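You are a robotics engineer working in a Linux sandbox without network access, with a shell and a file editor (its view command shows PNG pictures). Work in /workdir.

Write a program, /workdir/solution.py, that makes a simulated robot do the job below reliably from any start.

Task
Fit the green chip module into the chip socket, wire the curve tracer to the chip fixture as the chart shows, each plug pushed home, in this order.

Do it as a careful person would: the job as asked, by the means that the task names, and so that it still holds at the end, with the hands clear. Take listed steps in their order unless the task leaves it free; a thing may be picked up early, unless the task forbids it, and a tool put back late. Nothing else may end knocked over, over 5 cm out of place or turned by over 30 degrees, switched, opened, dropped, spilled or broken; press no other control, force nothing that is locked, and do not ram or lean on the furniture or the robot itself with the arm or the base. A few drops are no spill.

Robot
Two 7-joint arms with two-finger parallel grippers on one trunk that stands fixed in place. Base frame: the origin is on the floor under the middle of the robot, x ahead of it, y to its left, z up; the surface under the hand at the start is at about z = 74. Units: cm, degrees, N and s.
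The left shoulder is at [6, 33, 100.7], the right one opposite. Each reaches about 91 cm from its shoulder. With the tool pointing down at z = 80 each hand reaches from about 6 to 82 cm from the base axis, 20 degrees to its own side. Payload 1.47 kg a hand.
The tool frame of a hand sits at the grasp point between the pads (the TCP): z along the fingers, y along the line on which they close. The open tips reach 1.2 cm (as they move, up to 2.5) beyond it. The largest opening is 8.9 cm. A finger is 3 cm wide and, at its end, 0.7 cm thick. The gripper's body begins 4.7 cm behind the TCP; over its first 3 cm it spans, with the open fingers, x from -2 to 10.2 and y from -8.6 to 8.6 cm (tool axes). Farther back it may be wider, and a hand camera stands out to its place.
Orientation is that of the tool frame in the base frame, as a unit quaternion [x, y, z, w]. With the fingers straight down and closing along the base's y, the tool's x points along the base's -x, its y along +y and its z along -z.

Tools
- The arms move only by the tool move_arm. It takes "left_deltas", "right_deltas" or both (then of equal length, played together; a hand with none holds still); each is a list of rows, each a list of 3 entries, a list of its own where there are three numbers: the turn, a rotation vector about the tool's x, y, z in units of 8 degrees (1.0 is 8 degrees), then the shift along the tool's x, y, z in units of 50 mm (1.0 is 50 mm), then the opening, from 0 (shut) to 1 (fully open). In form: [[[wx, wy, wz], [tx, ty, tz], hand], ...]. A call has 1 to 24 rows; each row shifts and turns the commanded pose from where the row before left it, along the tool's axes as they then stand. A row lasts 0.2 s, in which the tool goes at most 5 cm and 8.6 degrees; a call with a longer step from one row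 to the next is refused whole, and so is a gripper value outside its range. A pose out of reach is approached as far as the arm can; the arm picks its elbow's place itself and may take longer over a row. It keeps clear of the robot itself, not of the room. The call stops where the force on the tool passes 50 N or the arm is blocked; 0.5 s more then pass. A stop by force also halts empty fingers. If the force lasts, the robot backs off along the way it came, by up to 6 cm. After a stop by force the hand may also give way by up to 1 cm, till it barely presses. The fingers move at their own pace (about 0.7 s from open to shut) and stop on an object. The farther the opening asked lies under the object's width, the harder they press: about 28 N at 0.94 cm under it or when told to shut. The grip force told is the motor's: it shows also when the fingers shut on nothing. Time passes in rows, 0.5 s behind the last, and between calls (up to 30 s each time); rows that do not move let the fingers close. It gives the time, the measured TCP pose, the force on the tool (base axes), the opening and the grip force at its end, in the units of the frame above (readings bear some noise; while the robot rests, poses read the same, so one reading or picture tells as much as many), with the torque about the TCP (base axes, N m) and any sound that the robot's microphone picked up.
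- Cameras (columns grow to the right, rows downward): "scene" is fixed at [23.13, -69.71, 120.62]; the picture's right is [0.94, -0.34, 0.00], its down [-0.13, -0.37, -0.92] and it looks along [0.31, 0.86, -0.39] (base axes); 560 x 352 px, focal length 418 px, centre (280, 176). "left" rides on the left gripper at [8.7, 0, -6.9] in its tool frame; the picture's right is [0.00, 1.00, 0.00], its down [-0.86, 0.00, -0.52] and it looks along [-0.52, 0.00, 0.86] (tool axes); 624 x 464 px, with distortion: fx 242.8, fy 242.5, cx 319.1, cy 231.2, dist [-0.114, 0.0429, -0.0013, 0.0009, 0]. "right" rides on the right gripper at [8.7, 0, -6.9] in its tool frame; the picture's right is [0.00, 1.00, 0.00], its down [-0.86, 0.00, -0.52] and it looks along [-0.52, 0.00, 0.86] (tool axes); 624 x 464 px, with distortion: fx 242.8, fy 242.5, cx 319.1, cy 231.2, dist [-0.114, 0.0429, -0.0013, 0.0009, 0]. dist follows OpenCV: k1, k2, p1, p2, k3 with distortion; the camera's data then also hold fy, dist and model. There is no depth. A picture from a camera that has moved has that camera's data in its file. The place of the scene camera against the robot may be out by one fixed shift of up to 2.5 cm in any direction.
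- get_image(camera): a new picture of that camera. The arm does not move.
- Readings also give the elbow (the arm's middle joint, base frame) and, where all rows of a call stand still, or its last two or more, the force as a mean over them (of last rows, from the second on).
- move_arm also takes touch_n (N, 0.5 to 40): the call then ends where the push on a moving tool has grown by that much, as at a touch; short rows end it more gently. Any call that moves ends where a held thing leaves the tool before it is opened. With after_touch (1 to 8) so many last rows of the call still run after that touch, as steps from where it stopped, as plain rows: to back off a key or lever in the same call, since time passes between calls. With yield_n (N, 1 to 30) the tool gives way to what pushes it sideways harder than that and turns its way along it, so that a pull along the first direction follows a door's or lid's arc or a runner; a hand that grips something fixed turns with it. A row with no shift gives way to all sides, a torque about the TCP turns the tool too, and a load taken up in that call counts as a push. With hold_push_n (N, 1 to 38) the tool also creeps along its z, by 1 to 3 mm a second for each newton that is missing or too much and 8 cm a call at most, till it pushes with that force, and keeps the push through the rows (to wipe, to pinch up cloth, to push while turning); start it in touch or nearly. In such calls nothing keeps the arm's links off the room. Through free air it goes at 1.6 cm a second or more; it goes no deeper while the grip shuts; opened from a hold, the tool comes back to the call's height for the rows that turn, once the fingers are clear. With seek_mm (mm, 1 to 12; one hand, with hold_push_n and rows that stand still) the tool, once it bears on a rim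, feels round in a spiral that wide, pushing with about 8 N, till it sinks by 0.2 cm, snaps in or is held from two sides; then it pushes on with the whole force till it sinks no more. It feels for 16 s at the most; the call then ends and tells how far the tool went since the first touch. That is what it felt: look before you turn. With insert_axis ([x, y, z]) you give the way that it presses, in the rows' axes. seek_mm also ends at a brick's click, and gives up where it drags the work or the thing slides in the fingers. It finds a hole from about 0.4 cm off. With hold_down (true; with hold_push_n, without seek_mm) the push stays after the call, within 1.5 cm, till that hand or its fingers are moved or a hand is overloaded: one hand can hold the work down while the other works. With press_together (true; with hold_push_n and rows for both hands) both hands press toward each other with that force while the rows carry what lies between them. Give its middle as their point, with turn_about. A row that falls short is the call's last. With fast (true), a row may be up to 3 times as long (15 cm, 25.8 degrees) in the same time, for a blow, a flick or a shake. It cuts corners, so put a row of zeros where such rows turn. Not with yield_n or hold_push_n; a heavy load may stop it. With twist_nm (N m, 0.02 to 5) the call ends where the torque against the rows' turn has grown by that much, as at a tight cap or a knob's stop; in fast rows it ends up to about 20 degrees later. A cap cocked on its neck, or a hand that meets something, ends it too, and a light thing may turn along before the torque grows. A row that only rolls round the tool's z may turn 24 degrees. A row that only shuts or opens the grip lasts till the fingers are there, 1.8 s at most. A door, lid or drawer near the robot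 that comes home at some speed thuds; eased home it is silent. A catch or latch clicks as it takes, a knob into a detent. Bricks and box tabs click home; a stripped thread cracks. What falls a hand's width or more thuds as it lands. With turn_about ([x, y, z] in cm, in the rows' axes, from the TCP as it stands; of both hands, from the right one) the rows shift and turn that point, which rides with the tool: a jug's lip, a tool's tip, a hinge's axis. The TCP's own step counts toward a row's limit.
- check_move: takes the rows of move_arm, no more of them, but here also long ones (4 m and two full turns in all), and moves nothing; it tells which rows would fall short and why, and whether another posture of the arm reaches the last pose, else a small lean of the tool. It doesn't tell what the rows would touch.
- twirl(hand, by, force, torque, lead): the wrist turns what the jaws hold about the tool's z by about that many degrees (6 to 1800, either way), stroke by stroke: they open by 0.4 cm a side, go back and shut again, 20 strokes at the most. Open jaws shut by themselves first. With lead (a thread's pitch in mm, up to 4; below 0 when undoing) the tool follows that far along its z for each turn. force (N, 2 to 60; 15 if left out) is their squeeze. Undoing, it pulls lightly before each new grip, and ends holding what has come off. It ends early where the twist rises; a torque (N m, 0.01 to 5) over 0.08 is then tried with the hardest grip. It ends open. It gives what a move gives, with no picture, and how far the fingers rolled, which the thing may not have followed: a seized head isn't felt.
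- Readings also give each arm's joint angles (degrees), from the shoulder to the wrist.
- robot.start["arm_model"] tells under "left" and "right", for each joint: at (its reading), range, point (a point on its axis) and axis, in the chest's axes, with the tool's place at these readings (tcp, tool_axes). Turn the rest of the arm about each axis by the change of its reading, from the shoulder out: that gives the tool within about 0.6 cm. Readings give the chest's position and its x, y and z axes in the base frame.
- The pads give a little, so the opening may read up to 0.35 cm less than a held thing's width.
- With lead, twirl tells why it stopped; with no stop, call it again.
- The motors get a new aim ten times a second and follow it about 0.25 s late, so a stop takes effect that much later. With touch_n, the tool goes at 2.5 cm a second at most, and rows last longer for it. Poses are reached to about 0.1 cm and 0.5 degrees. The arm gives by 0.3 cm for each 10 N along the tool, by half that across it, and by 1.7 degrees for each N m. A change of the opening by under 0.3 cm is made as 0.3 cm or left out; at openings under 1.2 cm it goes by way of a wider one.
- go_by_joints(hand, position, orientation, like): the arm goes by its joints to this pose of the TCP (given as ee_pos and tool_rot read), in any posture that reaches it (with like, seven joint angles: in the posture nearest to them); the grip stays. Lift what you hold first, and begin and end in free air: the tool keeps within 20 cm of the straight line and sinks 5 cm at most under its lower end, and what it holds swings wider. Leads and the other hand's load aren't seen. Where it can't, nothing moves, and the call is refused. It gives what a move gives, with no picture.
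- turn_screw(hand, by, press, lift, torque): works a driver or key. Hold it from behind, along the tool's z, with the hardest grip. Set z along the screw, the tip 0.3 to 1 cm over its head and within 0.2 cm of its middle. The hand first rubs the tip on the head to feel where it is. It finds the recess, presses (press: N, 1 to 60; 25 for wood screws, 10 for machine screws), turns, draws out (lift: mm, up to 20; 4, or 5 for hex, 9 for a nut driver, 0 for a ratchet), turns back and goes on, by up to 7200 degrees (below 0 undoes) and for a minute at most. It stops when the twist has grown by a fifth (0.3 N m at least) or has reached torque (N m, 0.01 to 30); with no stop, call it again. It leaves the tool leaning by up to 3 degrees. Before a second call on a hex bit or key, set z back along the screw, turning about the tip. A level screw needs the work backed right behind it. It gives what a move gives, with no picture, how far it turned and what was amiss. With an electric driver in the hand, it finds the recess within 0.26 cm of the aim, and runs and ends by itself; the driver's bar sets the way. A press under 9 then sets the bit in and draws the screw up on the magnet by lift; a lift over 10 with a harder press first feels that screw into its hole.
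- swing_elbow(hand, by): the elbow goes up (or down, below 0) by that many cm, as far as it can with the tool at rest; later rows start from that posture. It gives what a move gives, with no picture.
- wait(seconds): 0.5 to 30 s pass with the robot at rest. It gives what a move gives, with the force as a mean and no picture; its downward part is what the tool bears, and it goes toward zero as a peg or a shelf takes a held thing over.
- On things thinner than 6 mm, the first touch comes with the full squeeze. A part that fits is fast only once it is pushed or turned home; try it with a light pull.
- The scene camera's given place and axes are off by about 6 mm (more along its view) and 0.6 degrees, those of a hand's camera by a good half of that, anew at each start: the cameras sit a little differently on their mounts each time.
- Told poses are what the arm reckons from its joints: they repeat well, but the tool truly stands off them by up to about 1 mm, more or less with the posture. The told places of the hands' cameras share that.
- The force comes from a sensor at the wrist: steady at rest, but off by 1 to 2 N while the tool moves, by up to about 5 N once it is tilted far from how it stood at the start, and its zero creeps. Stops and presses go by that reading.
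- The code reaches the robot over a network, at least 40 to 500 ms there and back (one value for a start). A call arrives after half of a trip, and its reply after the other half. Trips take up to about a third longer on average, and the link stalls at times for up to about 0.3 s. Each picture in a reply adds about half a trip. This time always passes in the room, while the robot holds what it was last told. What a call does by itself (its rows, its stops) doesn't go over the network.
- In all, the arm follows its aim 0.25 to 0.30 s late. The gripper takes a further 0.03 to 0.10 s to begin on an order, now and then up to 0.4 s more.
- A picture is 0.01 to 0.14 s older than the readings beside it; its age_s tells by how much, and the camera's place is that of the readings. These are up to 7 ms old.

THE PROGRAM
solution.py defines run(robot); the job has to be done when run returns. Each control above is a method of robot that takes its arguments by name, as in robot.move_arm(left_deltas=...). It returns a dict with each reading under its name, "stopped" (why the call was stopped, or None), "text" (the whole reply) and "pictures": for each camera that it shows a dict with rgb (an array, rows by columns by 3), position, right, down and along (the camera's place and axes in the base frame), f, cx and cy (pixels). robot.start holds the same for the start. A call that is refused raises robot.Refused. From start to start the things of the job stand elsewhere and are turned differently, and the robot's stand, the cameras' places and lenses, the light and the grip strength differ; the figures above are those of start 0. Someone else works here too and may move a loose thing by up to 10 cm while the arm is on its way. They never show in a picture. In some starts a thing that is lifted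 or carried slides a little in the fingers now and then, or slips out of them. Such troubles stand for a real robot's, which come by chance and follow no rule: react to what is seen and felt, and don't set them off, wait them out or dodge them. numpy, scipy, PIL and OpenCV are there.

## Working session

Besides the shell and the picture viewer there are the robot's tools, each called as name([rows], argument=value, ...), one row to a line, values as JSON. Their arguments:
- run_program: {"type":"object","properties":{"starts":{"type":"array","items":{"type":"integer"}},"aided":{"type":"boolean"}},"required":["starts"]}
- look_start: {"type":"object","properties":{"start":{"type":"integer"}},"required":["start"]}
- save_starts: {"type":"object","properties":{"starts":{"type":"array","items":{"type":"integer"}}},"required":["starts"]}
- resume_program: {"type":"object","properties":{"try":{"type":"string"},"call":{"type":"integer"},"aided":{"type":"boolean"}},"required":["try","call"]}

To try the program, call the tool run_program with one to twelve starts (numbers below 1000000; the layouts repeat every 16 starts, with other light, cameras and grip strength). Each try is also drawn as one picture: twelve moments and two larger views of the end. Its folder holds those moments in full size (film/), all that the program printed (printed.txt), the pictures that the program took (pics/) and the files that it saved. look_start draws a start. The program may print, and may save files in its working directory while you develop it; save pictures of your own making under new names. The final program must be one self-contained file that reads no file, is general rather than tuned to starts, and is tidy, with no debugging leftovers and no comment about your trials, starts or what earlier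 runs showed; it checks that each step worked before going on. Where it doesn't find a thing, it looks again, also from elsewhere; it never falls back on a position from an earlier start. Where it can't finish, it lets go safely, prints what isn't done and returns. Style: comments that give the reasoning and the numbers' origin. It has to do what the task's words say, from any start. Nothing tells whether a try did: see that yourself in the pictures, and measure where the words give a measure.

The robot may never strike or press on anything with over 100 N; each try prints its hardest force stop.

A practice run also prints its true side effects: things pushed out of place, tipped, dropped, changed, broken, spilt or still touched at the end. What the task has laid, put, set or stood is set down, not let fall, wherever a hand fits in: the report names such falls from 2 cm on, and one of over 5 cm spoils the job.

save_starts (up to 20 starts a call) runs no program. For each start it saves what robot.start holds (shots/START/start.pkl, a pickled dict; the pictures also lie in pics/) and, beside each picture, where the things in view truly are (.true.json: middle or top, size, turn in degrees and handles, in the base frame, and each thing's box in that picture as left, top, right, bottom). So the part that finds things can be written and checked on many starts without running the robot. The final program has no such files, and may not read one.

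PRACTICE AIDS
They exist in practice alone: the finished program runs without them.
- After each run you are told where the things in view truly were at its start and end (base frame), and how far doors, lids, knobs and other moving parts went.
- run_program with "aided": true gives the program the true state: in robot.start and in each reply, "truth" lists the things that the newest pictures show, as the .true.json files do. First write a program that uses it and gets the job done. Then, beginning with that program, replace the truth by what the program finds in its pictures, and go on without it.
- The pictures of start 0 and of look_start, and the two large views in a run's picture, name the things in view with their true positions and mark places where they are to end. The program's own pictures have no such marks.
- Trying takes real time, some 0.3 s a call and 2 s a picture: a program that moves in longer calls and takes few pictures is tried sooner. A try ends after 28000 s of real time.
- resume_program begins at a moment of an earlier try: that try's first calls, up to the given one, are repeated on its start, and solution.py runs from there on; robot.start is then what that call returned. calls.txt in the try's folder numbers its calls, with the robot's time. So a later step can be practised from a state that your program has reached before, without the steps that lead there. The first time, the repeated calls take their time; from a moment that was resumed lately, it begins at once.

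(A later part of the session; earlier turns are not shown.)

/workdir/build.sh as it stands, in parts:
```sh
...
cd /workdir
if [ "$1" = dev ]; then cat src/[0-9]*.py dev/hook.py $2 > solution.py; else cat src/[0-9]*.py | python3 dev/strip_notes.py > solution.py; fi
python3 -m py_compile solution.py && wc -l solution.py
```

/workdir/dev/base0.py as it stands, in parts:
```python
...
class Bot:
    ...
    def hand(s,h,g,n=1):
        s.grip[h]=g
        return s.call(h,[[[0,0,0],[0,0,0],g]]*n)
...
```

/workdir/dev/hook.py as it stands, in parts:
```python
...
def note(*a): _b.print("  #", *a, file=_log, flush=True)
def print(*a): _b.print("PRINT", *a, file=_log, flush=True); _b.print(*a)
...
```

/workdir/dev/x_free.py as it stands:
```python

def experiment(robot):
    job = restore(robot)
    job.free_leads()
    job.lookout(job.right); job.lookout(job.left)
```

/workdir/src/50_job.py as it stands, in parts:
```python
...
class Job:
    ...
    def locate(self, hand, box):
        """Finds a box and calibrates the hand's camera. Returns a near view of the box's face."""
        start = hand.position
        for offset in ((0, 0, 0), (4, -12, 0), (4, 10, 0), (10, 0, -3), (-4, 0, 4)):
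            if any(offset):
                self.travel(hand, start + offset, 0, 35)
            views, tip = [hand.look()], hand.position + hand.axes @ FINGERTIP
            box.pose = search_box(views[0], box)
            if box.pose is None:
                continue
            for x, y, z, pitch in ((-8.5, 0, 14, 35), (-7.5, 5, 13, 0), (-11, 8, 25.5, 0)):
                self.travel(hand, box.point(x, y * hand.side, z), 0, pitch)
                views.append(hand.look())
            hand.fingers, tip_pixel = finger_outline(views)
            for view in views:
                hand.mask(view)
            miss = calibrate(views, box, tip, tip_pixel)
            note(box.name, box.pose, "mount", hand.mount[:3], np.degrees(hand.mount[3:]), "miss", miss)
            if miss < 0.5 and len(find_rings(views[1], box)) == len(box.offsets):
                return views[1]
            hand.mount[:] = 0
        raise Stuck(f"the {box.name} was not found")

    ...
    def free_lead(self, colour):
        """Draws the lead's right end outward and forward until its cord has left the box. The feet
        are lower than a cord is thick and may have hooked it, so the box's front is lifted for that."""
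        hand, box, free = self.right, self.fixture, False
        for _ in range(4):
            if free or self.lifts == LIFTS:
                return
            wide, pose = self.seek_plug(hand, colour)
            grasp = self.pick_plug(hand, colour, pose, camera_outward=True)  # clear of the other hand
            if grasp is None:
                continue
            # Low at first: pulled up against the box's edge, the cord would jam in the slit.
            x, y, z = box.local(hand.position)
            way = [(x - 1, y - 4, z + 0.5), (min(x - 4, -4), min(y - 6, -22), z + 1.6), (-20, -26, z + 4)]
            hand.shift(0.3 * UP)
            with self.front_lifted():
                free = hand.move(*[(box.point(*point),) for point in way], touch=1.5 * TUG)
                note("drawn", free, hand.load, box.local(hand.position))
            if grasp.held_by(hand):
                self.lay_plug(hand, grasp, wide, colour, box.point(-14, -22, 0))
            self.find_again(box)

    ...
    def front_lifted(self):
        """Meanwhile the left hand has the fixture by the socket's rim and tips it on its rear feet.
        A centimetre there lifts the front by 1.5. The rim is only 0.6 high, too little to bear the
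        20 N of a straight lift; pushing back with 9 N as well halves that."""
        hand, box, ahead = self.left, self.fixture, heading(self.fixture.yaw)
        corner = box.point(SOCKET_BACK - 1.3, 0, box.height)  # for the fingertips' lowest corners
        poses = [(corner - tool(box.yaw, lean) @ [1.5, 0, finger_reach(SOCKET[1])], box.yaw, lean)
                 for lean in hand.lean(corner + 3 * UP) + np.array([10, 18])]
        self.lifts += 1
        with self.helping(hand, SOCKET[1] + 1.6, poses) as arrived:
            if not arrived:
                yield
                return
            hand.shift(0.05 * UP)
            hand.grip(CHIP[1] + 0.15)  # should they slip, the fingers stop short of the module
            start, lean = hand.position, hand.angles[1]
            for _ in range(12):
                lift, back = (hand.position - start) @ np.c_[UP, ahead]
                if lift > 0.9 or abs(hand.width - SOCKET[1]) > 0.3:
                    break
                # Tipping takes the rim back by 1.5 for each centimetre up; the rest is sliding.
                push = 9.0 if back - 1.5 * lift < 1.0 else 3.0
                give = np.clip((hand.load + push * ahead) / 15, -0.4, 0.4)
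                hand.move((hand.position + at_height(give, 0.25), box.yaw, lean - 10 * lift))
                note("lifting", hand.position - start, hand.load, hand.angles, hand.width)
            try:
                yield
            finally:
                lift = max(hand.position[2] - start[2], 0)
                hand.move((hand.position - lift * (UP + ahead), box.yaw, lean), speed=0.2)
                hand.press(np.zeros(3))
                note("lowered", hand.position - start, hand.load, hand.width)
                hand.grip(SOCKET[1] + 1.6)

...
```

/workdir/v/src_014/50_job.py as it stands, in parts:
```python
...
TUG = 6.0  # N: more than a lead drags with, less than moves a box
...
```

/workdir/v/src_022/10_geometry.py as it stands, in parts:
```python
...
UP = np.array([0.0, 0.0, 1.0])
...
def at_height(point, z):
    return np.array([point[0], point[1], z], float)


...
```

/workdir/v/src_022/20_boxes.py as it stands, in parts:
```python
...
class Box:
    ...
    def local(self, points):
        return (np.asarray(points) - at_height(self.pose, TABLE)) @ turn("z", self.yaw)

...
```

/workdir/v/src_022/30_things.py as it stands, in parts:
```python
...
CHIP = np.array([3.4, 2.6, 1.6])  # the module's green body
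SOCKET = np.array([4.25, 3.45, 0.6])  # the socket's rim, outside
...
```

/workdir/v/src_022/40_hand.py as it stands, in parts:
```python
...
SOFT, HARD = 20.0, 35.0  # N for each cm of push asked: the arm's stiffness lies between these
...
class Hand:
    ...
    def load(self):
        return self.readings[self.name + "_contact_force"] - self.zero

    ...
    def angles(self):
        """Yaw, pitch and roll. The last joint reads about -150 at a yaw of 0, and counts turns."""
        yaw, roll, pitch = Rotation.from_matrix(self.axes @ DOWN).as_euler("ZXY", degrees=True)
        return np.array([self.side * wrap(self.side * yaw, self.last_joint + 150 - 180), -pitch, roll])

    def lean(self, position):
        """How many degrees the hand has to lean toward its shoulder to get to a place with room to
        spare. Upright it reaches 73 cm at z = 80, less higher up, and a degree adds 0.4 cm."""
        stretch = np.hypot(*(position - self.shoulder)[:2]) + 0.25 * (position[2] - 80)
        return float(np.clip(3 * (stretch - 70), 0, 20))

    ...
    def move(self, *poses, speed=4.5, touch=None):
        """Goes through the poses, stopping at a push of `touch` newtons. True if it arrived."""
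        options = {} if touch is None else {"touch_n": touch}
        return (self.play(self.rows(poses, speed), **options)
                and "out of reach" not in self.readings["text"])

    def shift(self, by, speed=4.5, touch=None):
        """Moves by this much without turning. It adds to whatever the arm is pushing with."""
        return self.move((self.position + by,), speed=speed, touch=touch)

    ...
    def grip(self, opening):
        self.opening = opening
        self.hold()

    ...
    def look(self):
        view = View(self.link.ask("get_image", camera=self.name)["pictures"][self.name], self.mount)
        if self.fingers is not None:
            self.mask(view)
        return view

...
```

```bash
cd /workdir; W=170 ./lg 027 78 | head -90
```

```text
1 PIC 1 right lookout/free_leads/experiment
2 [101/3] R travel/lookout/search 4  [47.56, -4.11, 99.41] F [0.7, -0.3, -0.3] w 0.0 j [15, 6, 21, -143]  
3 PIC 2 right lookout/search/seek_plug/free_lead/free_leads
4 check every row is in reach
5 [105/8] R travel/hover/pick_plug 12  [66.01, -15.17, 87.08] F [0.0, 0.0, 0.2] w 2.2 j [14, 36, 3, -85]  
6 PIC 3 right hover/pick_plug/free_lead/free_leads/experimen
  # yellow wide [ 65.95 -15.24 282.5 ] near [([ 65.89, -15.21, 279.  ])]
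  # grasp {'cost': (1.800000047683716), 'position': ([ 65.8 , -14.62,  76.58]), 'angles': ((459.0), 0, 0), 'opening': 2.2, 'widths': (1.0, 1.35), 'square': False, 'along'
7 [111/15] R travel/take/pick_plug 24  [65.68, -14.72, 86.98] F [-0.1, 0.1, 0.0] w 2.2 j [36, 38, -26, 68]  
8 [113/16] R travel/take/pick_plug 3  [65.71, -14.61, 87.0] F [-0.1, 0.2, -0.4] w 2.2 j [39, 39, -30, 87]  
9 [117/20] R take/pick_plug 2 {'touch_n': 6.0} [65.71, -14.71, 78.94] F [-0.1, 0.0, 0.1] w 2.2 j [37, 45, -27, 85]  
10 [118/20] R take/pick_plug 1  [65.84, -14.58, 78.28] F [-0.2, -0.1, -0.2] w 2.2 j [37, 46, -26, 85]  
11 [120/22] R take/pick_plug 5 {'touch_n': 4} [65.83, -14.64, 76.54] F [0.0, 0.6, 0.5] w 2.2 j [37, 47, -26, 84]  
  # take [ 65.8  -14.62  76.58] ((459.0), 0, 0) short 0.06
12 [121/24] R grip/take/pick_plug 1  [65.84, -14.67, 76.53] F [0.4, 0.0, -0.1] w 1.25 j [37, 47, -26, 84]  
13 [122/27] R free_lead/free_leads 1  [65.79, -14.62, 76.76] F [0.1, -0.1, -0.9] w 1.25 j [37, 47, -26, 84]  
14 [123/29] L travel/helping 1  [49.34, 41.55, 99.48] F [-0.2, -0.1, -0.2] w 0.0 j [82, -44, -72, -158]  
15 [124/30] L unwind/helping/front_lifted 0  [49.33, 41.54, 99.47] F [-0.3, -0.1, -0.1] w 0.0 j [82, -44, -72, -158]  
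16 check every row is in reach
17 [128/40] L helping/front_lifted 13  [61.76, 4.25, 86.22] F [-0.1, 0.0, -0.1] w 5.05 j [164, -48, -119, -119]  
18 [130/44] L helping 7 {'touch_n': 4} [61.75, 4.24, 84.52] F [0.1, -0.3, 0.4] w 5.05 j [164, -50, -120, -118] STOP 
19 [132/46] L front_lifted 1  [61.75, 4.24, 84.52] F [-0.2, -0.2, 0.2] w 5.05 j [164, -50, -120, -118]  
20 [134/50] L grip/front_lifted 1  [61.77, 4.28, 84.7] F [-0.2, 0.3, 2.3] w 3.46 j [164, -50, -120, -118]  
21 [135/53] L front_lifted/free_lead 1  [61.84, 4.27, 84.71] F [-7.4, 1.9, 1.5] w 3.46 j [164, -50, -120, -119]  
  # lifting [ 0.07 -0.01  0.01] [-7.3  1.9  1.6] [1.4  9.64 0.23] 3.46
22 [136/55] L front_lifted/free_lead 1  [61.86, 4.28, 84.73] F [-8.4, -0.8, -1.7] w 3.46 j [164, -50, -120, -119]  
  # lifting [0.09 0.   0.03] [-8.3 -0.8 -1.6] [1.27 9.41 0.13] 3.46
23 [137/57] L front_lifted/free_lead 1  [61.85, 4.29, 84.74] F [-7.0, -1.1, -5.4] w 3.46 j [164, -50, -120, -119]  
  # lifting [0.08 0.01 0.04] [-6.9 -1.1 -5.3] [ 1.26  9.53 -0.1 ] 3.46
24 [138/59] L front_lifted/free_lead 1  [61.88, 4.29, 84.73] F [-7.4, -0.9, -7.6] w 3.46 j [164, -50, -120, -119]  
  # lifting [0.11 0.01 0.03] [-7.3 -0.9 -7.5] [ 1.25  9.4  -0.22] 3.46
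25 [139/61] L front_lifted/free_lead 1  [61.89, 4.3, 84.74] F [-7.4, -1.1, -11.6] w 3.46 j [164, -50, -120, -119]  
  # lifting [0.12 0.02 0.04] [ -7.3  -1.1 -11.5] [ 1.26  9.4  -0.1 ] 3.46
26 [140/63] L front_lifted/free_lead 1  [61.91, 4.28, 84.76] F [-9.1, 0.1, -13.2] w 3.46 j [164, -50, -120, -119]  
  # lifting [0.14 0.   0.06] [ -9.    0.1 -13.1] [1.28 9.29 0.24] 3.46
27 [142/65] L front_lifted/free_lead 1  [61.93, 4.29, 84.8] F [-8.1, -1.7, -16.2] w 3.46 j [164, -50, -120, -119]  
  # lifting [0.16 0.01 0.1 ] [ -8.   -1.7 -16.1] [ 1.26  9.53 -0.1 ] 3.46
28 [143/68] L front_lifted/free_lead 1  [62.23, 4.3, 85.11] F [-2.8, -2.2, -17.9] w 3.46 j [164, -50, -120, -120]  
  # lifting [0.46 0.02 0.41] [ -2.7  -2.2 -17.8] [1.27 9.29 0.13] 3.46
29 [144/71] L front_lifted/free_lead 1  [62.86, 4.32, 85.72] F [-3.0, 1.4, -14.9] w 3.46 j [166, -52, -119, -122]  
  # lifting [1.09 0.04 1.02] [ -2.9   1.4 -14.8] [1.84 6.65 0.01] 3.46
30 [146/78] R free_lead/free_leads/experiment 8 {'touch_n': 9.0} [65.3, -15.22, 76.79] F [-0.1, 1.8, -0.8] w 1.25 j [36, 46, -25, 82] STOP 
  # drawn False [-0.1  1.8 -0.8] [  6.6  -19.56   2.79]
31 [148/82] L front_lifted/free_lead 4  [62.03, 4.29, 85.25] F [-6.1, 2.6, 0.7] w 3.46 j [164, -50, -119, -118]  
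32 [149/84] L press/front_lifted 1  [62.01, 4.3, 85.24] F [-3.0, -0.2, -1.0] w 3.46 j [163, -50, -119, -118]  
  # lowered [0.24 0.02 0.54] [-2.9 -0.2 -0.9] 3.46
33 [150/86] L grip/front_lifted 1  [62.15, 4.4, 85.24] F [-0.1, -0.3, -0.1] w 5.02 j [163, -50, -119, -118]  
34 [154/96] L helping/front_lifted 13  [49.47, 41.53, 99.56] F [0.0, -0.2, -0.2] w 5.02 j [81, -42, -73, -159]  
35 [155/98] L unwind/helping/front_lifted 0  [49.29, 41.56, 99.51] F [-0.1, -0.1, 0.0] w 5.02 j [85, -51, -71, -154]  
  # lay yellow [-14. -22.   0.] beyond -inf
36 [157/104] R set_down/lay_plug/free_lead 6 {'touch_n': 6.0} [65.07, -14.85, 77.98] F [0.4, 2.8, -2.9] w 1.25 j [37, 44, -25, 83] STOP 
37 [158/106] R set_down/lay_plug 1  [65.03, -14.94, 77.8] F [0.0, 1.9, -1.6] w 1.25 j [37, 44, -25, 83]  
38 [160/111] R set_down/lay_plug 4 {'touch_n': 3} [65.15, -15.14, 76.55] F [0.3, -2.8, 0.7] w 1.25 j [36, 46, -25, 83]  
39 [161/114] R grip/set_down/lay_plug 1  [65.1, -14.92, 76.57] F [0.3, -0.1, -0.1] w 2.17 j [36, 46, -25, 83]  
40 [166/118] R travel/find_again/free_lead 24  [50.18, -4.68, 91.96] F [-0.2, 0.0, -0.3] w 2.17 j [39, 27, -3, -26]  
41 [171/121] R travel/find_again/free_lead 17  [38.18, 3.54, 96.06] F [0.0, 1.4, -0.6] w 2.17 j [47, -7, 11, -91]  
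42 PIC 4 right find_again/free_lead/free_leads/experiment
  # find again chip fixture [ 0.05 -0.03 -0.04]
43 [174/124] R travel/lookout/search 6  [47.53, -4.1, 99.45] F [0.5, 0.2, 0.0] w 2.17 j [39, 6, -4, -146]  
44 PIC 5 right lookout/search/seek_plug/free_lead/free_leads
45 check every row is in reach
46 [178/129] R travel/hover/pick_plug 12  [65.38, -15.79, 87.01] F [0.0, -0.6, 0.0] w 2.17 j [30, 35, -18, -91]  
47 PIC 6 right hover/pick_plug/free_lead/free_leads/experimen
  # yellow wide [ 65.32 -15.81 280.5 ] near [([ 65.25, -15.74, 280.  ])]
  # grasp {'cost': (1.800000047683716), 'position': ([ 65.14, -15.15,  76.58]), 'angles': ((460.0), 0, 0), 'opening': 2.2, 'widths': (1.0, 1.35), 'square': False, 'along'
48 [184/135] R travel/take/pick_plug 24  [65.07, -15.18, 87.01] F [0.2, 0.1, -0.8] w 2.17 j [51, 44, -48, 63]  
49 [186/136] R travel/take/pick_plug 2  [65.05, -15.16, 87.01] F [0.3, -0.1, -0.3] w 2.17 j [53, 45, -51, 76]  
50 [190/139] R take/pick_plug 2 {'touch_n': 6.0} [65.15, -15.17, 79.01] F [0.2, 0.0, -0.2] w 2.17 j [51, 51, -46, 73]  
51 [191/141] R take/pick_plug 1  [65.16, -15.17, 78.15] F [0.0, 0.1, -0.1] w 2.17 j [50, 52, -45, 73]  
52 [192/142] R take/pick_plug 4 {'touch_n': 4} [65.12, -15.09, 76.63] F [-0.1, 0.2, -0.3] w 2.17 j [51, 54, -46, 72]  
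  # take [ 65.14 -15.15  76.58] ((460.0), 0, 0) short 0.08
53 [194/144] R grip/take/pick_plug 1  [65.11, -15.11, 76.62] F [0.0, 0.1, -0.5] w 1.22 j [51, 54, -46, 72]  
54 [195/147] R free_lead/free_leads 1  [65.11, -15.09, 76.94] F [-0.1, 0.7, -0.6] w 1.22 j [51, 54, -46, 72]  
55 [196/149] L travel/helping 1  [49.3, 41.55, 99.51] F [0.2, -0.3, -0.2] w 2.2 j [85, -51, -71, -154]  
56 [197/151] L unwind/helping/front_lifted 0  [49.3, 41.59, 99.5] F [0.0, -0.3, -0.1] w 2.2 j [84, -50, -71, -154]  
57 check every row is in reach
58 [201/162] L helping/front_lifted 13  [61.64, 4.06, 86.1] F [0.3, -0.3, -0.1] w 5.02 j [161, -53, -113, -117]  
59 [203/166] L helping 6 {'touch_n': 4} [61.81, 4.26, 84.51] F [-0.4, 0.5, 2.6] w 5.05 j [162, -54, -114, -117]  
60 [204/167] L front_lifted 1  [61.81, 4.26, 84.51] F [-0.6, 0.3, 2.8] w 5.05 j [162, -54, -114, -117]  
61 [206/171] L grip/front_lifted 1  [61.78, 4.31, 84.69] F [-1.8, 1.3, 5.2] w 3.46 j [161, -54, -114, -117]  
62 [207/173] L front_lifted/free_lead 1  [61.83, 4.31, 84.72] F [-8.5, 2.0, 4.7] w 3.46 j [162, -54, -114, -117]  
  # lifting [0.05 0.   0.03] [-8.8  2.3  4.8] [1.27 9.4  0.01] 3.46
63 [208/175] L front_lifted/free_lead 1  [61.83, 4.32, 84.73] F [-4.9, -2.0, -1.0] w 3.46 j [162, -54, -114, -117]  
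  # lifting [0.05 0.01 0.04] [-5.2 -1.7 -0.9] [1.15 9.4  0.02] 3.46
64 [209/177] L front_lifted/free_lead 1  [61.86, 4.29, 84.72] F [-9.9, -0.2, -2.3] w 3.46 j [162, -55, -114, -117]  
  # lifting [ 0.08 -0.02  0.03] [-10.2   0.1  -2.2] [1.15 8.95 0.02] 3.46
65 [210/180] L front_lifted/free_lead 1  [61.86, 4.3, 84.71] F [-6.1, -2.8, -7.1] w 3.46 j [162, -54, -114, -117]  
  # lifting [ 0.08 -0.01  0.02] [-6.4 -2.5 -7. ] [1.27 9.18 0.13] 3.46
66 [211/183] L front_lifted/free_lead 1  [61.87, 4.29, 84.72] F [-8.5, -0.8, -8.8] w 3.46 j [162, -54, -114, -117]  
  # lifting [ 0.09 -0.02  0.03] [-8.8 -0.5 -8.7] [1.27 9.18 0.13] 3.46
```

```bash
cd /workdir; W=170 ./lg 027 78 | sed -n '91,200p' | grep -v "L front_lifted/free"; ls runs/027_start78/*.pkl | tail -3; ./pv 27 78 4 7 8 9
```

```text
  # lifting [ 0.11 -0.02  0.04] [ -7.5  -1.5 -12.9] [1.27 9.18 0.13] 3.46
  # lifting [ 0.12 -0.02  0.06] [ -8.9   0.  -14.8] [1.4  9.41 0.23] 3.46
  # lifting [ 0.31 -0.01  0.26] [ -4.6  -0.8 -17. ] [ 1.36  9.52 -0.23] 3.46
  # lifting [0.72 0.   0.47] [ -2.9  -1.6 -19.6] [1.38 7.57 0.02] 3.46
  # lifting [1.33 0.03 1.17] [ -4.1   1.2 -13.7] [ 1.71  5.27 -0.19] 3.46
72 [230/264] R free_lead/free_leads/experiment 8 {'touch_n': 9.0} [38.93, -22.29, 80.65] F [0.1, 0.1, -0.4] w 1.22 j [125, 20, -104, 73]  
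  # drawn True [ 0.1  0.1 -0.4] [-19.96 -25.98   6.65]
  # lowered [ 1.19 -0.19  1.87] [-0.3 -0.1 -0.1] 2.62
74 [232/273] L grip/front_lifted 1  [62.97, 4.13, 86.55] F [0.0, -0.4, 0.0] w 5.05 j [164, -55, -114, -121]  
75 [236/285] L helping/front_lifted 13  [49.25, 41.6, 99.48] F [-0.1, 0.3, -0.4] w 5.05 j [83, -48, -72, -155]  
76 [237/290] L unwind/helping/front_lifted 0  [49.29, 41.56, 99.49] F [-0.2, -0.2, -0.2] w 5.05 j [85, -51, -71, -153]  
  # lay yellow [-14. -22.   0.] beyond -inf
77 [241/317] R set_down/lay_plug/free_lead 3 {'touch_n': 6.0} [44.8, -17.54, 80.17] F [-0.1, 0.1, -0.5] w 1.25 j [94, 23, -71, 86]  
78 [242/325] R set_down/lay_plug 1  [44.85, -17.59, 77.82] F [-0.2, -0.3, -0.4] w 1.22 j [87, 26, -64, 83]  
79 [244/335] R set_down/lay_plug 4 {'touch_n': 3} [44.78, -17.59, 76.6] F [0.1, -0.1, 0.0] w 1.22 j [85, 27, -60, 81] STOP 
80 [246/339] R grip/set_down/lay_plug 1  [44.77, -17.59, 76.6] F [-0.3, 0.1, -0.1] w 2.2 j [85, 27, -60, 81]  
81 [251/345] R travel/find_again/free_lead 24  [41.33, -6.08, 91.86] F [-0.4, -0.6, -0.6] w 2.2 j [158, -32, -106, 8]  
82 [256/349] R travel/find_again/free_lead 18  [38.29, 3.74, 96.04] F [-0.5, 1.1, -1.3] w 2.2 j [148, -39, -75, -74]  
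83 PIC 7 right find_again/free_lead/free_leads/experiment
  # find again chip fixture [-0.14 -0.    0.09]
84 [259/353] R travel/lookout/experiment 6  [47.36, -4.17, 99.4] F [0.0, -0.3, -0.3] w 2.2 j [146, -54, -80, -109]  
85 PIC 8 right lookout/experiment
86 PIC 9 left lookout/experiment
runs/027_start78/p007.pkl
runs/027_start78/p008.pkl
runs/027_start78/p009.pkl
```

View /workdir/v/p.png

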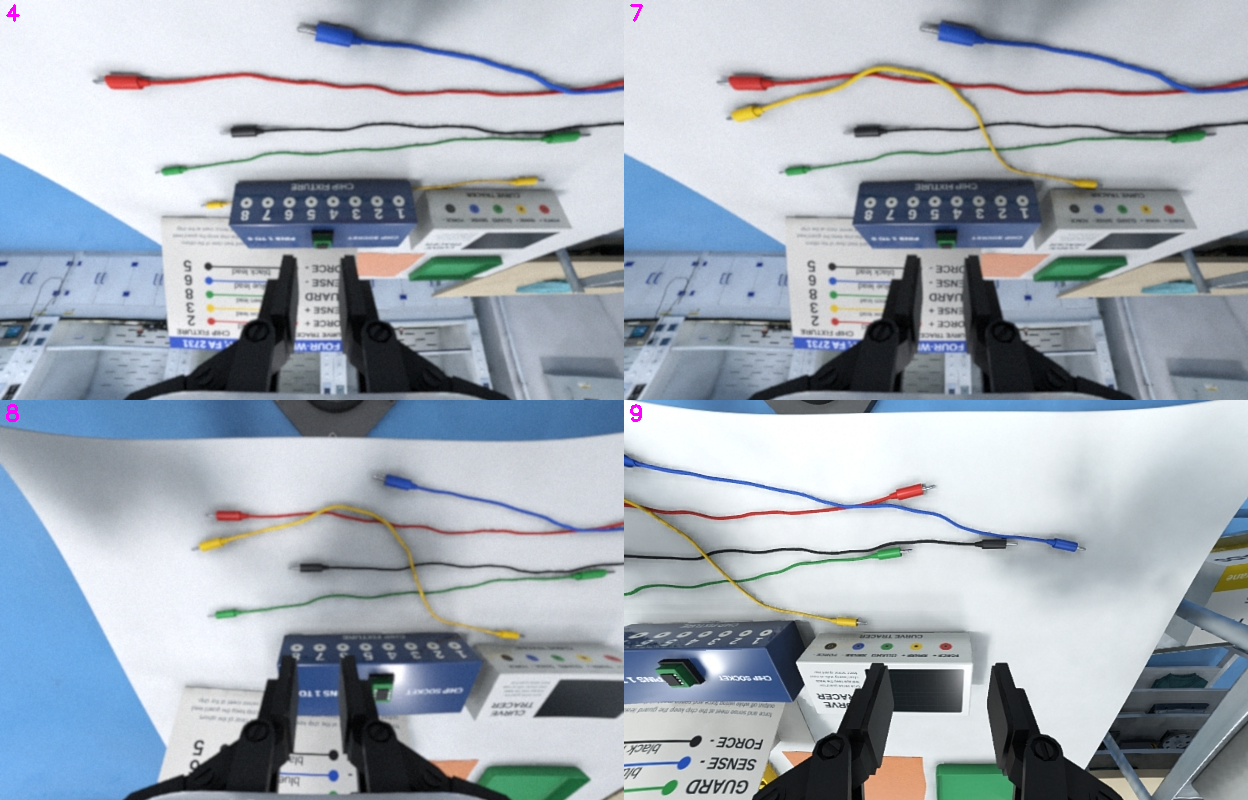

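```bash
cd /workdir; python3 - <<'EOF'
p='src/50_job.py'; s=open(p).read()
def rep(a,b,n=1):
    global s
    assert s.count(a)==n,(a,s.count(a)); s=s.replace(a,b)
rep('''                if lift > 0.9 or abs(hand.width - SOCKET[1]) > 0.3:''','''                if lift > 1.0 or abs(hand.width - SOCKET[1]) > 0.3:''')
rep('''                push = 9.0 if back - 1.5 * lift < 1.0 else 3.0
                give = np.clip((hand.load + push * ahead) / 15, -0.4, 0.4)
                hand.move((hand.position + at_height(give, 0.25), box.yaw, lean - 10 * lift))
''','''                push = 11.0 if back - 1.5 * lift < 1.0 else 4.0
                give = np.clip((hand.load + push * ahead) / SOFT, -0.4, 0.4)
                rise = 0.25 if lift < 0.4 or back - 1.5 * lift > 0.6 else 0.05
                hand.move((hand.position + at_height(give, rise), box.yaw, max(hand.angles[1] - 1.2, lean - 10)))
''')
rep("hand.grip(CHIP[1] + 0.15)","hand.grip(CHIP[1] + 0.2)")
open(p,'w').write(s)
EOF
./mkres 22 78 14 dev/x_free.py
```

```text
1771 solution.py
```

resume_program(try="022_start78", call=53)

```text
start 78: the program ran to its end; ended at 419 s after 177 calls; force stops 0; side effects: none; picture: runs/028_start78/film.png
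truly, at the start (base frame, cm): green chip module middle [36.3, -11.9, 74.9], turned -76.0 degrees; chip socket top [61.9, 4.3, 82.3], turned -89.0 degrees; blue test lead middle [42.0, 31.1, 74.3]; blue test plug middle [46.8, 57.6, 74.6], turned -9.0 degrees; blue test plug middle [37.4, 4.5, 74.6], turned 169.0 degrees; red test lead middle [42.0, 11.1, 74.2]; red test plug middle [40.6, 38.0, 74.6], turned 12.0 degrees; red test plug middle [41.1, -15.9, 74.6], turned 178.0 degrees; green test lead middle [51.5, 8.1, 74.2]; green test plug middle [47.9, 34.9, 74.6], turned -174.0 degrees; green test plug middle [55.1, -18.7, 74.6], turned 10.0 degrees; black test lead middle [47.4, 21.3, 74.2]; black test plug middle [46.8, 48.4, 74.6], turned 171.0 degrees; black test plug middle [47.9, -5.7, 74.6], turned 55.0 degrees; yellow test lead middle [61.6, 11.2, 74.2]; yellow test plug middle [57.1, 37.9, 74.6], turned 10.0 degrees
truly, at the end (base frame, cm): green chip module middle [62.4, 4.3, 83.1], turned 91.0 degrees; chip socket top [62.3, 4.2, 82.2], turned -89.0 degrees; blue test lead middle [42.0, 31.1, 74.3]; blue test plug middle [46.8, 57.6, 74.6], turned -9.0 degrees; blue test plug middle [37.4, 4.5, 74.6], turned 169.0 degrees; red test lead middle [42.0, 11.1, 74.2]; red test plug middle [40.6, 38.0, 74.6], turned 12.0 degrees; red test plug middle [41.1, -15.9, 74.6], turned 178.0 degrees; green test lead middle [51.4, 8.1, 74.2]; green test plug middle [47.9, 34.9, 74.6], turned -176.0 degrees; green test plug middle [55.0, -18.7, 74.6], turned 13.0 degrees; black test lead middle [47.4, 21.3, 74.2]; black test plug middle [46.8, 48.4, 74.6], turned 168.0 degrees; black test plug middle [47.9, -5.7, 74.6], turned 42.0 degrees; yellow test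 lead middle [47.4, 4.7, 74.5]; yellow test plug middle [57.7, 27.2, 74.6], turned -6.0 degrees
```

```bash
cd /workdir; grep -E "lifting|drawn|lowered|find again|# lay|L grip|heard" runs/028_start78/log.txt | cut -c1-140
```

```text
20 [135/62] L grip/front_lifted 1  [61.8, 4.3, 84.7] F [-0.6, 0.4, 2.5] w 3.46 j [164, -50, -120, -118]  
  # lifting [ 0.07 -0.01  0.02] [-5.2  1.   0.3] [1.38 8.95 0.01] 3.46
  # lifting [ 0.19 -0.02  0.04] [-8.4  0.8 -0.8] [ 1.37  7.45 -0.09] 3.46
  # lifting [0.23 0.   0.09] [-7.2 -0.1 -4.2] [1.28 6.2  0.28] 3.46
  # lifting [ 0.35 -0.01  0.11] [-7.2 -2.  -8.2] [1.38 4.36 0.06] 3.46
  # lifting [ 0.52 -0.02  0.2 ] [-7.9 -0.3 -9.6] [ 1.37  3.09 -0.04] 3.46
  # lifting [ 0.72 -0.01  0.32] [ -5.4  -1.6 -12.4] [ 1.26  1.95 -0.02] 3.46
  # lifting [ 1.62 -0.01  1.68] [0.  0.1 0. ] [ 1.37  1.83 -0.48] 2.62
  # drawn False [ 0.   1.5 -1. ] [  6.94 -19.03   2.77]
  # lowered [ 0.22 -0.06  0.81] [1.3 0.  2.5] 2.62
33 [153/114] L grip/front_lifted 1  [61.84, 4.29, 85.22] F [0.0, 0.0, -0.3] w 5.02 j [164, -50, -119, -118]  
  # lay yellow [-14. -22.   0.] beyond -inf
  # find again chip fixture [-0.01 -0.08  0.18]
61 [210/222] L grip/front_lifted 1  [61.85, 4.27, 84.71] F [-0.2, -0.2, 2.4] w 3.46 j [162, -54, -114, -116]  
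  # lifting [ 0.09 -0.06  0.01] [-5.5  0.9  1.5] [1.52 9.07 0.34] 3.46
  # lifting [ 0.19 -0.03  0.02] [-7.   0.  -1.6] [1.49 7.45 0.02] 3.46
  # lifting [ 0.32 -0.04  0.07] [-8.4  0.2 -3.4] [1.5  5.96 0.15] 3.46
  # lifting [ 0.4  -0.02  0.09] [-8.2 -0.4 -7.2] [1.49 4.59 0.05] 3.46
  # lifting [ 0.48 -0.04  0.13] [ -8.6  -0.7 -10. ] [1.49 3.21 0.07] 3.46
  # lifting [ 0.6  -0.02  0.18] [ -6.4  -1.5 -12.3] [ 1.49  2.06 -0.03] 3.46
  # lifting [ 0.82 -0.02  0.3 ] [ -5.4  -1.5 -14.1] [ 1.49  0.8  -0.01] 3.46
  # lifting [ 1.08 -0.04  0.46] [ -5.7  -0.6 -15.8] [ 1.6  -0.11  0.35] 3.46
  # lifting [ 1.36 -0.04  0.6 ] [ -7.4   0.  -13.5] [ 1.83  0.23 -0.  ] 3.46
  # lifting [ 1.65 -0.02  0.81] [ -7.2   0.8 -11.1] [ 1.72  0.45 -0.24] 3.46
  # lifting [ 1.8  -0.03  0.91] [ -6.4  -1.  -11.2] [ 1.6   0.57 -0.12] 3.46
  # lifting [ 2.12 -0.04  1.12] [ -6.3   0.2 -10.2] [ 1.6   0.8  -0.01] 3.46
  # drawn False [-0.5  3.4 -1.3] [  6.13 -19.34   2.87]
  # lowered [ 1.56 -0.04  0.82] [1.6 0.1 2.9] 2.74
77 [229/274] L grip/front_lifted 1  [63.32, 4.28, 85.35] F [-0.1, -0.3, 0.0] w 5.02 j [162, -55, -114, -117]  
  # lay yellow [-14. -22.   0.] beyond -inf
  # find again chip fixture [ 0.25 -0.06 -0.01]
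105 [286/381] L grip/front_lifted 1  [62.08, 4.2, 84.72] F [-1.0, 2.0, 2.5] w 3.46 j [162, -54, -114, -116]  
  # lifting [ 0.05 -0.01  0.02] [-3.9  1.3 -0.1] [1.5  9.29 0.11] 3.46
  # lifting [ 0.14 -0.01  0.07] [-8.   0.5 -1.9] [1.49 7.57 0.02] 3.46
  # lifting [ 0.22 -0.01  0.07] [-8.5 -0.4 -5.2] [1.49 6.19 0.03] 3.46
  # lifting [ 0.38 -0.01  0.13] [-7.3 -0.6 -8.4] [1.49 4.82 0.05] 3.46
  # lifting [ 0.59 -0.01  0.27] [-6.9 -0.8 -9.6] [1.38 3.44 0.07] 3.46
  # lifting [0.73 0.03 0.34] [ -4.4  -2.5 -13.7] [ 1.49  2.41 -0.03] 3.46
  # lifting [1.08 0.01 0.5 ] [ -6.4   0.8 -11.8] [1.49 0.46 0.11] 3.46
  # lifting [1.17 0.   0.56] [ -7.9   0.8 -11.8] [1.6  0.35 0.22] 3.46
  # lifting [1.29 0.02 0.62] [ -7.8  -0.3 -12.2] [ 1.6  -0.23  0.  ] 3.46
  # lifting [1.56 0.04 0.78] [ -8.2   0.8 -10.5] [ 1.37  0.34 -0.23] 3.46
  # lifting [1.6  0.04 0.82] [ -7.8  -0.3 -11.3] [ 1.49  0.46 -0.24] 3.46
  # lifting [1.86 0.05 0.96] [ -7.2  -0.7 -10.7] [ 1.49  0.34 -0.12] 3.46
  # drawn False [ 0.4  0.8 -1. ] [  5.13 -19.69   2.78]
  # lowered [1.83 0.07 0.84] [ 0.3 -0.1  0. ] 2.74
120 [304/431] L grip/front_lifted 1  [63.88, 4.25, 85.56] F [-0.1, -0.6, 0.1] w 5.02 j [167, -60, -114, -124]  
  # lay yellow [-14. -22.   0.] beyond -inf
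  # find again chip fixture [ 0.24 -0.01 -0.8 ]
148 [360/531] L grip/front_lifted 1  [62.3, 4.13, 84.82] F [-0.3, -0.3, 2.4] w 3.46 j [162, -54, -114, -117]  
  # lifting [0.24 0.07 0.05] [-3.4  1.4  1.1] [1.15 8.6  0.03] 3.46
  # lifting [0.42 0.07 0.07] [-7.1  1.  -0.3] [0.82 6.88 0.3 ] 3.5
  # lifting [0.48 0.08 0.1 ] [-7.9  0.8 -4. ] [0.93 6.08 0.29] 3.46
  # lifting [0.62 0.13 0.15] [-6.5 -1.1 -6.7] [ 0.34  4.7  -0.13] 3.5
  # lifting [0.81 0.17 0.22] [-6.9  0.  -9. ] [ 0.57  3.09 -0.02] 3.46
  # lifting [0.98 0.16 0.3 ] [ -6.5  -1.1 -11.8] [ 0.57  2.18 -0.01] 3.46
  # lifting [1.26 0.17 0.44] [ -5.6  -0.8 -13.1] [0.34 0.69 0.11] 3.46
  # lifting [1.41 0.19 0.5 ] [ -6.2   0.3 -15.5] [ 0.34 -0.11  0.11] 3.46
  # lifting [1.6  0.17 0.61] [ -5.6  -0.3 -16.6] [0.57 0.   0.23] 3.46
  # lifting [2.07 0.22 1.1 ] [ -3.7  -0.4 -14.8] [ 0.8   1.14 -0.35] 3.46
  # drawn True [-0.4  0.  -0.9] [-19.97 -26.04   6.62]
  # lowered [0.3  0.18 0.38] [-2.3 -0.6 -3.2] 3.46
165 [393/651] L grip/front_lifted 1  [62.61, 4.32, 85.21] F [0.2, -0.4, 0.1] w 5.02 j [161, -55, -114, -118]  
  # lay yellow [-14. -22.   0.] beyond -inf
  # find again chip fixture [-0.21  0.17 -0.16]
```

```bash
cd /workdir; python3 - <<'EOF'
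p='src/50_job.py'; s=open(p).read()
def rep(a,b,n=1):
    global s
    assert s.count(a)==n,(a,s.count(a)); s=s.replace(a,b)
rep('''                rise = 0.25 if lift < 0.4 or back - 1.5 * lift > 0.6 else 0.05
                hand.move((hand.position + at_height(give, rise), box.yaw, max(hand.angles[1] - 1.2, lean - 10)))
                note("lifting", hand.position - start, hand.load, hand.angles, hand.width)
''','''                hand.shift(at_height(give, 0.25))
                note("lifting", hand.position - start, hand.load, hand.angles, hand.width, true_socket(self))
''')
rep("hand.lean(corner + 3 * UP) + np.array([10, 18])","hand.lean(corner + 3 * UP) + np.array([0, 6, 12, 18])")
rep('''            start, lean = hand.position, hand.angles[1]
''','''            start = hand.position
''')
rep('''                hand.move((hand.position - lift * (UP + ahead), box.yaw, lean), speed=0.2)
''','''                hand.shift(-lift * (UP + ahead), speed=0.2)
''')
rep('''note("drawn", free, hand.load, box.local(hand.position))''','''note("drawn", free, hand.load, box.local(hand.position), true_socket(self))''')
open(p,'w').write(s)
open('dev/hook.py','a').write('''
def true_socket(job):
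    px = job.left.link.robot
    if not globals().get("WATCH"): return ""
    job.left.look()
    return [t for t in (px.truth or []) if "socket" in str(t.get("name", t))][:1]
''')
EOF
python3 - <<'EOF'
import pickle
d=pickle.load(open('/workdir/runs/022_start78/p014.pkl','rb'))
print([t for t in d['truth'] if 'socket' in str(t)])
EOF
```

```text
[{'name': 'chip socket', 'top': [61.9, 4.2, 82.3], 'size': [2.7, 3.5], 'yaw': -89.0}]
```

```bash
cd /workdir; sed -i 's/return \[t for t in (px.truth or \[\]) if "socket" in str(t.get("name", t))\]\[:1\]/return [t.get("top") or t.get("middle") for t in (px.truth or []) if "chip" in t["name"]]/' dev/hook.py; echo 'WATCH = True' >> dev/x_free.py; ./mkres 22 78 14 dev/x_free.py
```

```text
1777 solution.py
```

resume_program(try="022_start78", call=53, aided=true)

```text
start 78: the program ran to its end; ended at 451 s after 234 calls; force stops 0; side effects: none; picture: runs/029_start78/film.png
truly, at the start (base frame, cm): green chip module middle [36.3, -11.9, 74.9], turned -76.0 degrees; chip socket top [61.9, 4.3, 82.3], turned -89.0 degrees; blue test lead middle [42.0, 31.1, 74.3]; blue test plug middle [46.8, 57.6, 74.6], turned -9.0 degrees; blue test plug middle [37.4, 4.5, 74.6], turned 169.0 degrees; red test lead middle [42.0, 11.1, 74.2]; red test plug middle [40.6, 38.0, 74.6], turned 12.0 degrees; red test plug middle [41.1, -15.9, 74.6], turned 178.0 degrees; green test lead middle [51.5, 8.1, 74.2]; green test plug middle [47.9, 34.9, 74.6], turned -174.0 degrees; green test plug middle [55.1, -18.7, 74.6], turned 10.0 degrees; black test lead middle [47.4, 21.3, 74.2]; black test plug middle [46.8, 48.4, 74.6], turned 171.0 degrees; black test plug middle [47.9, -5.7, 74.6], turned 55.0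 degrees; yellow test lead middle [61.6, 11.2, 74.2]; yellow test plug middle [57.1, 37.9, 74.6], turned 10.0 degrees
truly, at the end (base frame, cm): green chip module middle [63.0, 4.5, 83.3], turned 90.0 degrees; chip socket top [63.0, 4.4, 82.4], turned -90.0 degrees; blue test lead middle [42.0, 31.1, 74.3]; blue test plug middle [46.8, 57.6, 74.6], turned -9.0 degrees; blue test plug middle [37.4, 4.5, 74.6], turned 169.0 degrees; red test lead middle [42.0, 11.1, 74.2]; red test plug middle [40.6, 38.0, 74.6], turned 12.0 degrees; red test plug middle [41.1, -15.9, 74.6], turned 178.0 degrees; green test lead middle [51.5, 8.1, 74.2]; green test plug middle [47.9, 34.9, 74.6], turned -174.0 degrees; green test plug middle [55.1, -18.7, 74.6], turned 10.0 degrees; black test lead middle [47.4, 21.3, 74.2]; black test plug middle [46.8, 48.4, 74.6], turned 171.0 degrees; black test plug middle [47.9, -5.7, 74.6], turned 55.0 degrees; yellow test lead middle [60.9, 11.1, 74.3]; yellow test plug middle [57.1, 37.8, 74.6], turned 10.0 degrees
```

```bash
cd /workdir; grep -E "lifting|drawn|lowered|find again|# lay|L grip|heard" runs/029_start78/log.txt | cut -c1-150
```

```text
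20 [133/66] L grip/front_lifted 1  [62.22, 4.31, 84.49] F [1.0, 0.0, 2.7] w 3.46 j [168, -56, -119, -126]  
  # lifting [ 0.07 -0.04  0.01] [-6.1  1.5  0.9] [ 1.37 -0.34  0.12] 3.46 [None, [62.0, 4.2, 82.3], None]
  # lifting [ 0.11 -0.04  0.03] [-9.   1.4 -1. ] [ 1.26 -0.46  0.23] 3.46 [None, [62.0, 4.2, 82.3], None]
  # lifting [ 0.12 -0.03  0.03] [-10.4   0.2  -3.9] [ 1.26 -0.68  0.24] 3.46 [None, [62.0, 4.2, 82.3], None]
  # lifting [ 0.13 -0.03  0.04] [-8.5 -1.6 -8.5] [ 1.37 -0.8   0.24] 3.46 [None, [62.0, 4.2, 82.3], None]
  # lifting [ 0.19 -0.02  0.08] [ -8.5  -1.6 -10.5] [ 1.26 -1.14  0.24] 3.46 [None, [62.1, 4.2, 82.3], None]
  # lifting [ 0.32 -0.02  0.18] [ -7.5  -0.8 -13.2] [ 1.26 -1.37  0.36] 3.46 [None, [62.2, 4.2, 82.4], None]
  # lifting [ 0.5  -0.01  0.29] [ -6.7  -1.2 -14.9] [ 1.14 -1.49  0.36] 3.46 [None, [62.3, 4.3, 82.5], None]
  # lifting [0.71 0.02 0.49] [ -6.5  -0.8 -15.6] [ 1.14 -1.48  0.47] 3.46 [None, [62.5, 4.3, 82.6], None]
  # lifting [1.   0.02 0.69] [ -6.2  -0.3 -15.9] [ 1.03 -1.49  0.47] 3.46 [None, [62.7, 4.3, 82.7], None]
  # lifting [1.22 0.04 0.85] [ -5.4  -1.  -16.9] [ 1.03 -1.49  0.47] 3.46 [None, [62.9, 4.3, 82.8], None]
  # lifting [ 2.03 -0.09  2.5 ] [ 0.2  0.  -0.6] [ 1.37 -0.11  0.12] 2.74 [None, [62.2, 4.3, 82.3], None]
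  # drawn False [ 0.2  3.  -1.3] [  6.72 -18.98   2.87] [None, [62.2, 4.3, 82.3], None]
  # lowered [ 0.28 -0.05  1.76] [0.2 0.2 0.9] 2.85
51 [167/172] L grip/front_lifted 1  [62.5, 4.27, 86.24] F [0.1, 0.0, -0.1] w 5.05 j [168, -56, -117, -126]  
  # lay yellow [-14. -22.   0.] beyond -inf
  # find again chip fixture [ 0.25  0.02 -0.35]
79 [223/284] L grip/front_lifted 1  [62.5, 4.33, 84.49] F [-0.7, 2.1, 2.4] w 3.46 j [166, -60, -114, -125]  
  # lifting [ 0.03 -0.02  0.  ] [-6.2  2.   0.9] [ 1.03 -0.34  0.23] 3.46 [None, [62.2, 4.3, 82.3], None]
  # lifting [ 0.06 -0.03  0.01] [-9.3  0.3 -1.4] [ 0.92 -0.57  0.23] 3.46 [None, [62.2, 4.3, 82.3], None]
  # lifting [ 0.08 -0.03  0.02] [-10.2   0.1  -5.1] [ 0.92 -0.8   0.24] 3.46 [None, [62.2, 4.3, 82.3], None]
  # lifting [ 0.1  -0.03  0.04] [-8.3 -0.8 -8.4] [ 0.91 -0.91  0.24] 3.46 [None, [62.2, 4.3, 82.3], None]
  # lifting [0.17 0.01 0.1 ] [ -8.3  -1.3 -11.4] [ 0.91 -1.26  0.24] 3.46 [None, [62.3, 4.3, 82.3], None]
  # lifting [ 0.32 -0.01  0.16] [ -7.7  -1.7 -14.1] [ 0.68 -1.37  0.35] 3.46 [None, [62.4, 4.3, 82.4], None]
  # lifting [0.45 0.01 0.29] [ -7.5  -0.7 -14.8] [ 0.57 -1.37  0.47] 3.46 [None, [62.5, 4.3, 82.5], None]
  # lifting [0.71 0.04 0.45] [ -6.4  -1.4 -16.2] [ 0.57 -1.37  0.47] 3.46 [None, [62.7, 4.3, 82.5], None]
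  # lifting [0.91 0.05 0.62] [ -5.9  -0.1 -16.8] [ 0.57 -1.37  0.47] 3.46 [None, [62.9, 4.3, 82.7], None]
  # lifting [1.21 0.07 0.86] [ -5.   -0.3 -17.9] [ 0.45 -1.26  0.58] 3.46 [None, [63.2, 4.4, 82.8], None]
  # lifting [ 2.05 -0.09  2.67] [-0.4  0.   0. ] [ 0.92 -0.    0.  ] 2.74 [None, [62.3, 4.3, 82.3], None]
  # drawn False [ 0.3  2.5 -1.1] [  6.   -19.19   2.72] [None, [62.3, 4.3, 82.3], None]
  # lowered [-0.3  -0.06  0.84] [0.7 0.6 3. ] 2.74
108 [253/379] L grip/front_lifted 1  [62.14, 4.25, 85.15] F [-0.2, -0.4, -0.1] w 5.05 j [166, -60, -113, -124]  
  # lay yellow [-14. -22.   0.] beyond -inf
  # find again chip fixture [ 0.17  0.07 -0.2 ]
136 [309/497] L grip/front_lifted 1  [62.64, 4.36, 84.49] F [-0.7, 0.5, 2.5] w 3.46 j [166, -60, -114, -125]  
  # lifting [ 0.05  0.   -0.01] [-7.6  2.1  1.7] [ 0.69 -0.34  0.12] 3.46 [None, [62.4, 4.3, 82.3], None]
  # lifting [0.07 0.   0.  ] [-9.1  1.6 -0.8] [ 0.69 -0.46  0.23] 3.46 [None, [62.4, 4.3, 82.3], None]
  # lifting [0.07 0.01 0.01] [-7.2 -1.3 -5.6] [ 0.69 -0.57  0.23] 3.46 [None, [62.4, 4.3, 82.3], None]
  # lifting [ 0.14 -0.02  0.05] [-10.6   0.3  -7.2] [ 0.69 -1.03  0.24] 3.46 [None, [62.5, 4.3, 82.3], None]
  # lifting [0.21 0.   0.09] [ -9.5  -0.6 -10.6] [ 0.57 -1.26  0.24] 3.46 [None, [62.5, 4.3, 82.4], None]
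  # lifting [0.29 0.   0.14] [ -7.6  -2.3 -14.2] [ 0.57 -1.26  0.24] 3.46 [None, [62.5, 4.3, 82.4], None]
  # lifting [0.49 0.   0.28] [ -7.1  -1.7 -14.6] [ 0.45 -1.37  0.35] 3.46 [None, [62.7, 4.3, 82.5], None]
  # lifting [0.69 0.03 0.44] [ -6.3  -0.5 -15.7] [ 0.45 -1.26  0.46] 3.46 [None, [62.9, 4.4, 82.6], None]
  # lifting [0.97 0.06 0.67] [ -4.9  -0.7 -17.7] [ 0.34 -1.26  0.46] 3.46 [None, [63.1, 4.4, 82.7], None]
  # lifting [1.25 0.07 0.85] [ -5.9   0.3 -17.1] [ 0.34 -1.37  0.58] 3.46 [None, [63.4, 4.4, 82.8], None]
  # lifting [ 2.09 -0.03  2.69] [ 0.2 -0.1  0.2] [ 0.8   0.11 -0.  ] 2.74 [None, [62.4, 4.3, 82.4], None]
  # drawn False [ 0.1  2.7 -1.6] [  5.46 -19.38   2.64] [None, [62.4, 4.3, 82.4], None]
  # lowered [-0.13 -0.03  0.92] [ 1.3 -0.3  2.9] 2.74
165 [339/585] L grip/front_lifted 1  [62.47, 4.33, 85.18] F [-0.1, -0.4, 0.0] w 5.02 j [166, -60, -113, -125]  
  # lay yellow [-14. -22.   0.] beyond -inf
  # find again chip fixture [ 0.13  0.   -0.66]
193 [395/686] L grip/front_lifted 1  [62.76, 4.35, 84.58] F [-0.6, 0.0, 2.6] w 3.46 j [167, -60, -114, -126]  
  # lifting [0.06 0.   0.01] [-8.1  4.2  2.5] [ 0.57 -0.46  0.35] 3.46 [None, [62.4, 4.3, 82.4], None]
  # lifting [0.14 0.04 0.04] [-4.8 -0.9 -1.8] [ 0.46 -0.92  0.12] 3.46 [None, [62.5, 4.3, 82.4], None]
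  # lifting [0.2  0.02 0.06] [-10.4   1.8  -4.6] [ 0.46 -1.15  0.12] 3.46 [None, [62.5, 4.3, 82.4], None]
  # lifting [0.3  0.05 0.13] [-6.9 -1.5 -7.8] [ 0.46 -1.14  0.23] 3.46 [None, [62.6, 4.4, 82.5], None]
  # lifting [0.46 0.07 0.19] [-9.  -0.7 -9.3] [ 0.22 -1.26  0.46] 3.46 [None, [62.8, 4.4, 82.5], None]
  # lifting [0.52 0.09 0.23] [ -7.8  -0.7 -12.4] [-0.01 -1.26  0.57] 3.46 [None, [62.8, 4.4, 82.5], None]
  # lifting [0.69 0.15 0.27] [ -6.9   0.4 -15.2] [-0.35 -1.38  0.57] 3.46 [None, [63.0, 4.5, 82.5], None]
  # lifting [0.92 0.13 0.35] [ -5.7   0.1 -17. ] [-0.35 -1.61  0.68] 3.46 [None, [63.2, 4.5, 82.6], None]
  # lifting [1.16 0.16 0.5 ] [ -4.5  -0.6 -18.8] [-0.47 -1.61  0.68] 3.46 [None, [63.4, 4.5, 82.7], None]
  # lifting [1.53 0.18 0.74] [ -4.1  -0.4 -19.8] [-0.47 -1.38  0.68] 3.46 [None, [63.8, 4.5, 82.8], None]
  # lifting [2.44 0.1  2.74] [-0.1  0.2 -0.3] [ 0.   -0.    0.23] 2.62 [None, [63.1, 4.5, 82.4], None]
  # drawn False [-0.4  4.4 -1.6] [  4.81 -19.41   2.86] [None, [63.0, 4.4, 82.4], None]
  # lowered [0.08 0.2  0.85] [ 1.6 -0.4  2.6] 2.58
222 [426/783] L grip/front_lifted 1  [62.79, 4.52, 85.41] F [0.1, -0.3, -0.1] w 5.02 j [166, -60, -113, -126]  
  # lay yellow [-14. -22.   0.] beyond -inf
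  # find again chip fixture [ 0.66  0.26 -1.  ]
```

```bash
cd /workdir; python3 - <<'EOF'
p='src/50_job.py'; s=open(p).read()
def rep(a,b,n=1):
    global s
    assert s.count(a)==n,(a,s.count(a)); s=s.replace(a,b)
rep("hand.lean(corner + 3 * UP) + np.array([0, 6, 12, 18])","(30, 40)")
rep("touch=1.5 * TUG)","touch=2.5 * TUG)")
rep("if lift > 1.0 or","if lift > 0.75 or")
open(p,'w').write(s)
EOF
./mkres 22 78 14 dev/x_free.py
```

```text
1777 solution.py
```

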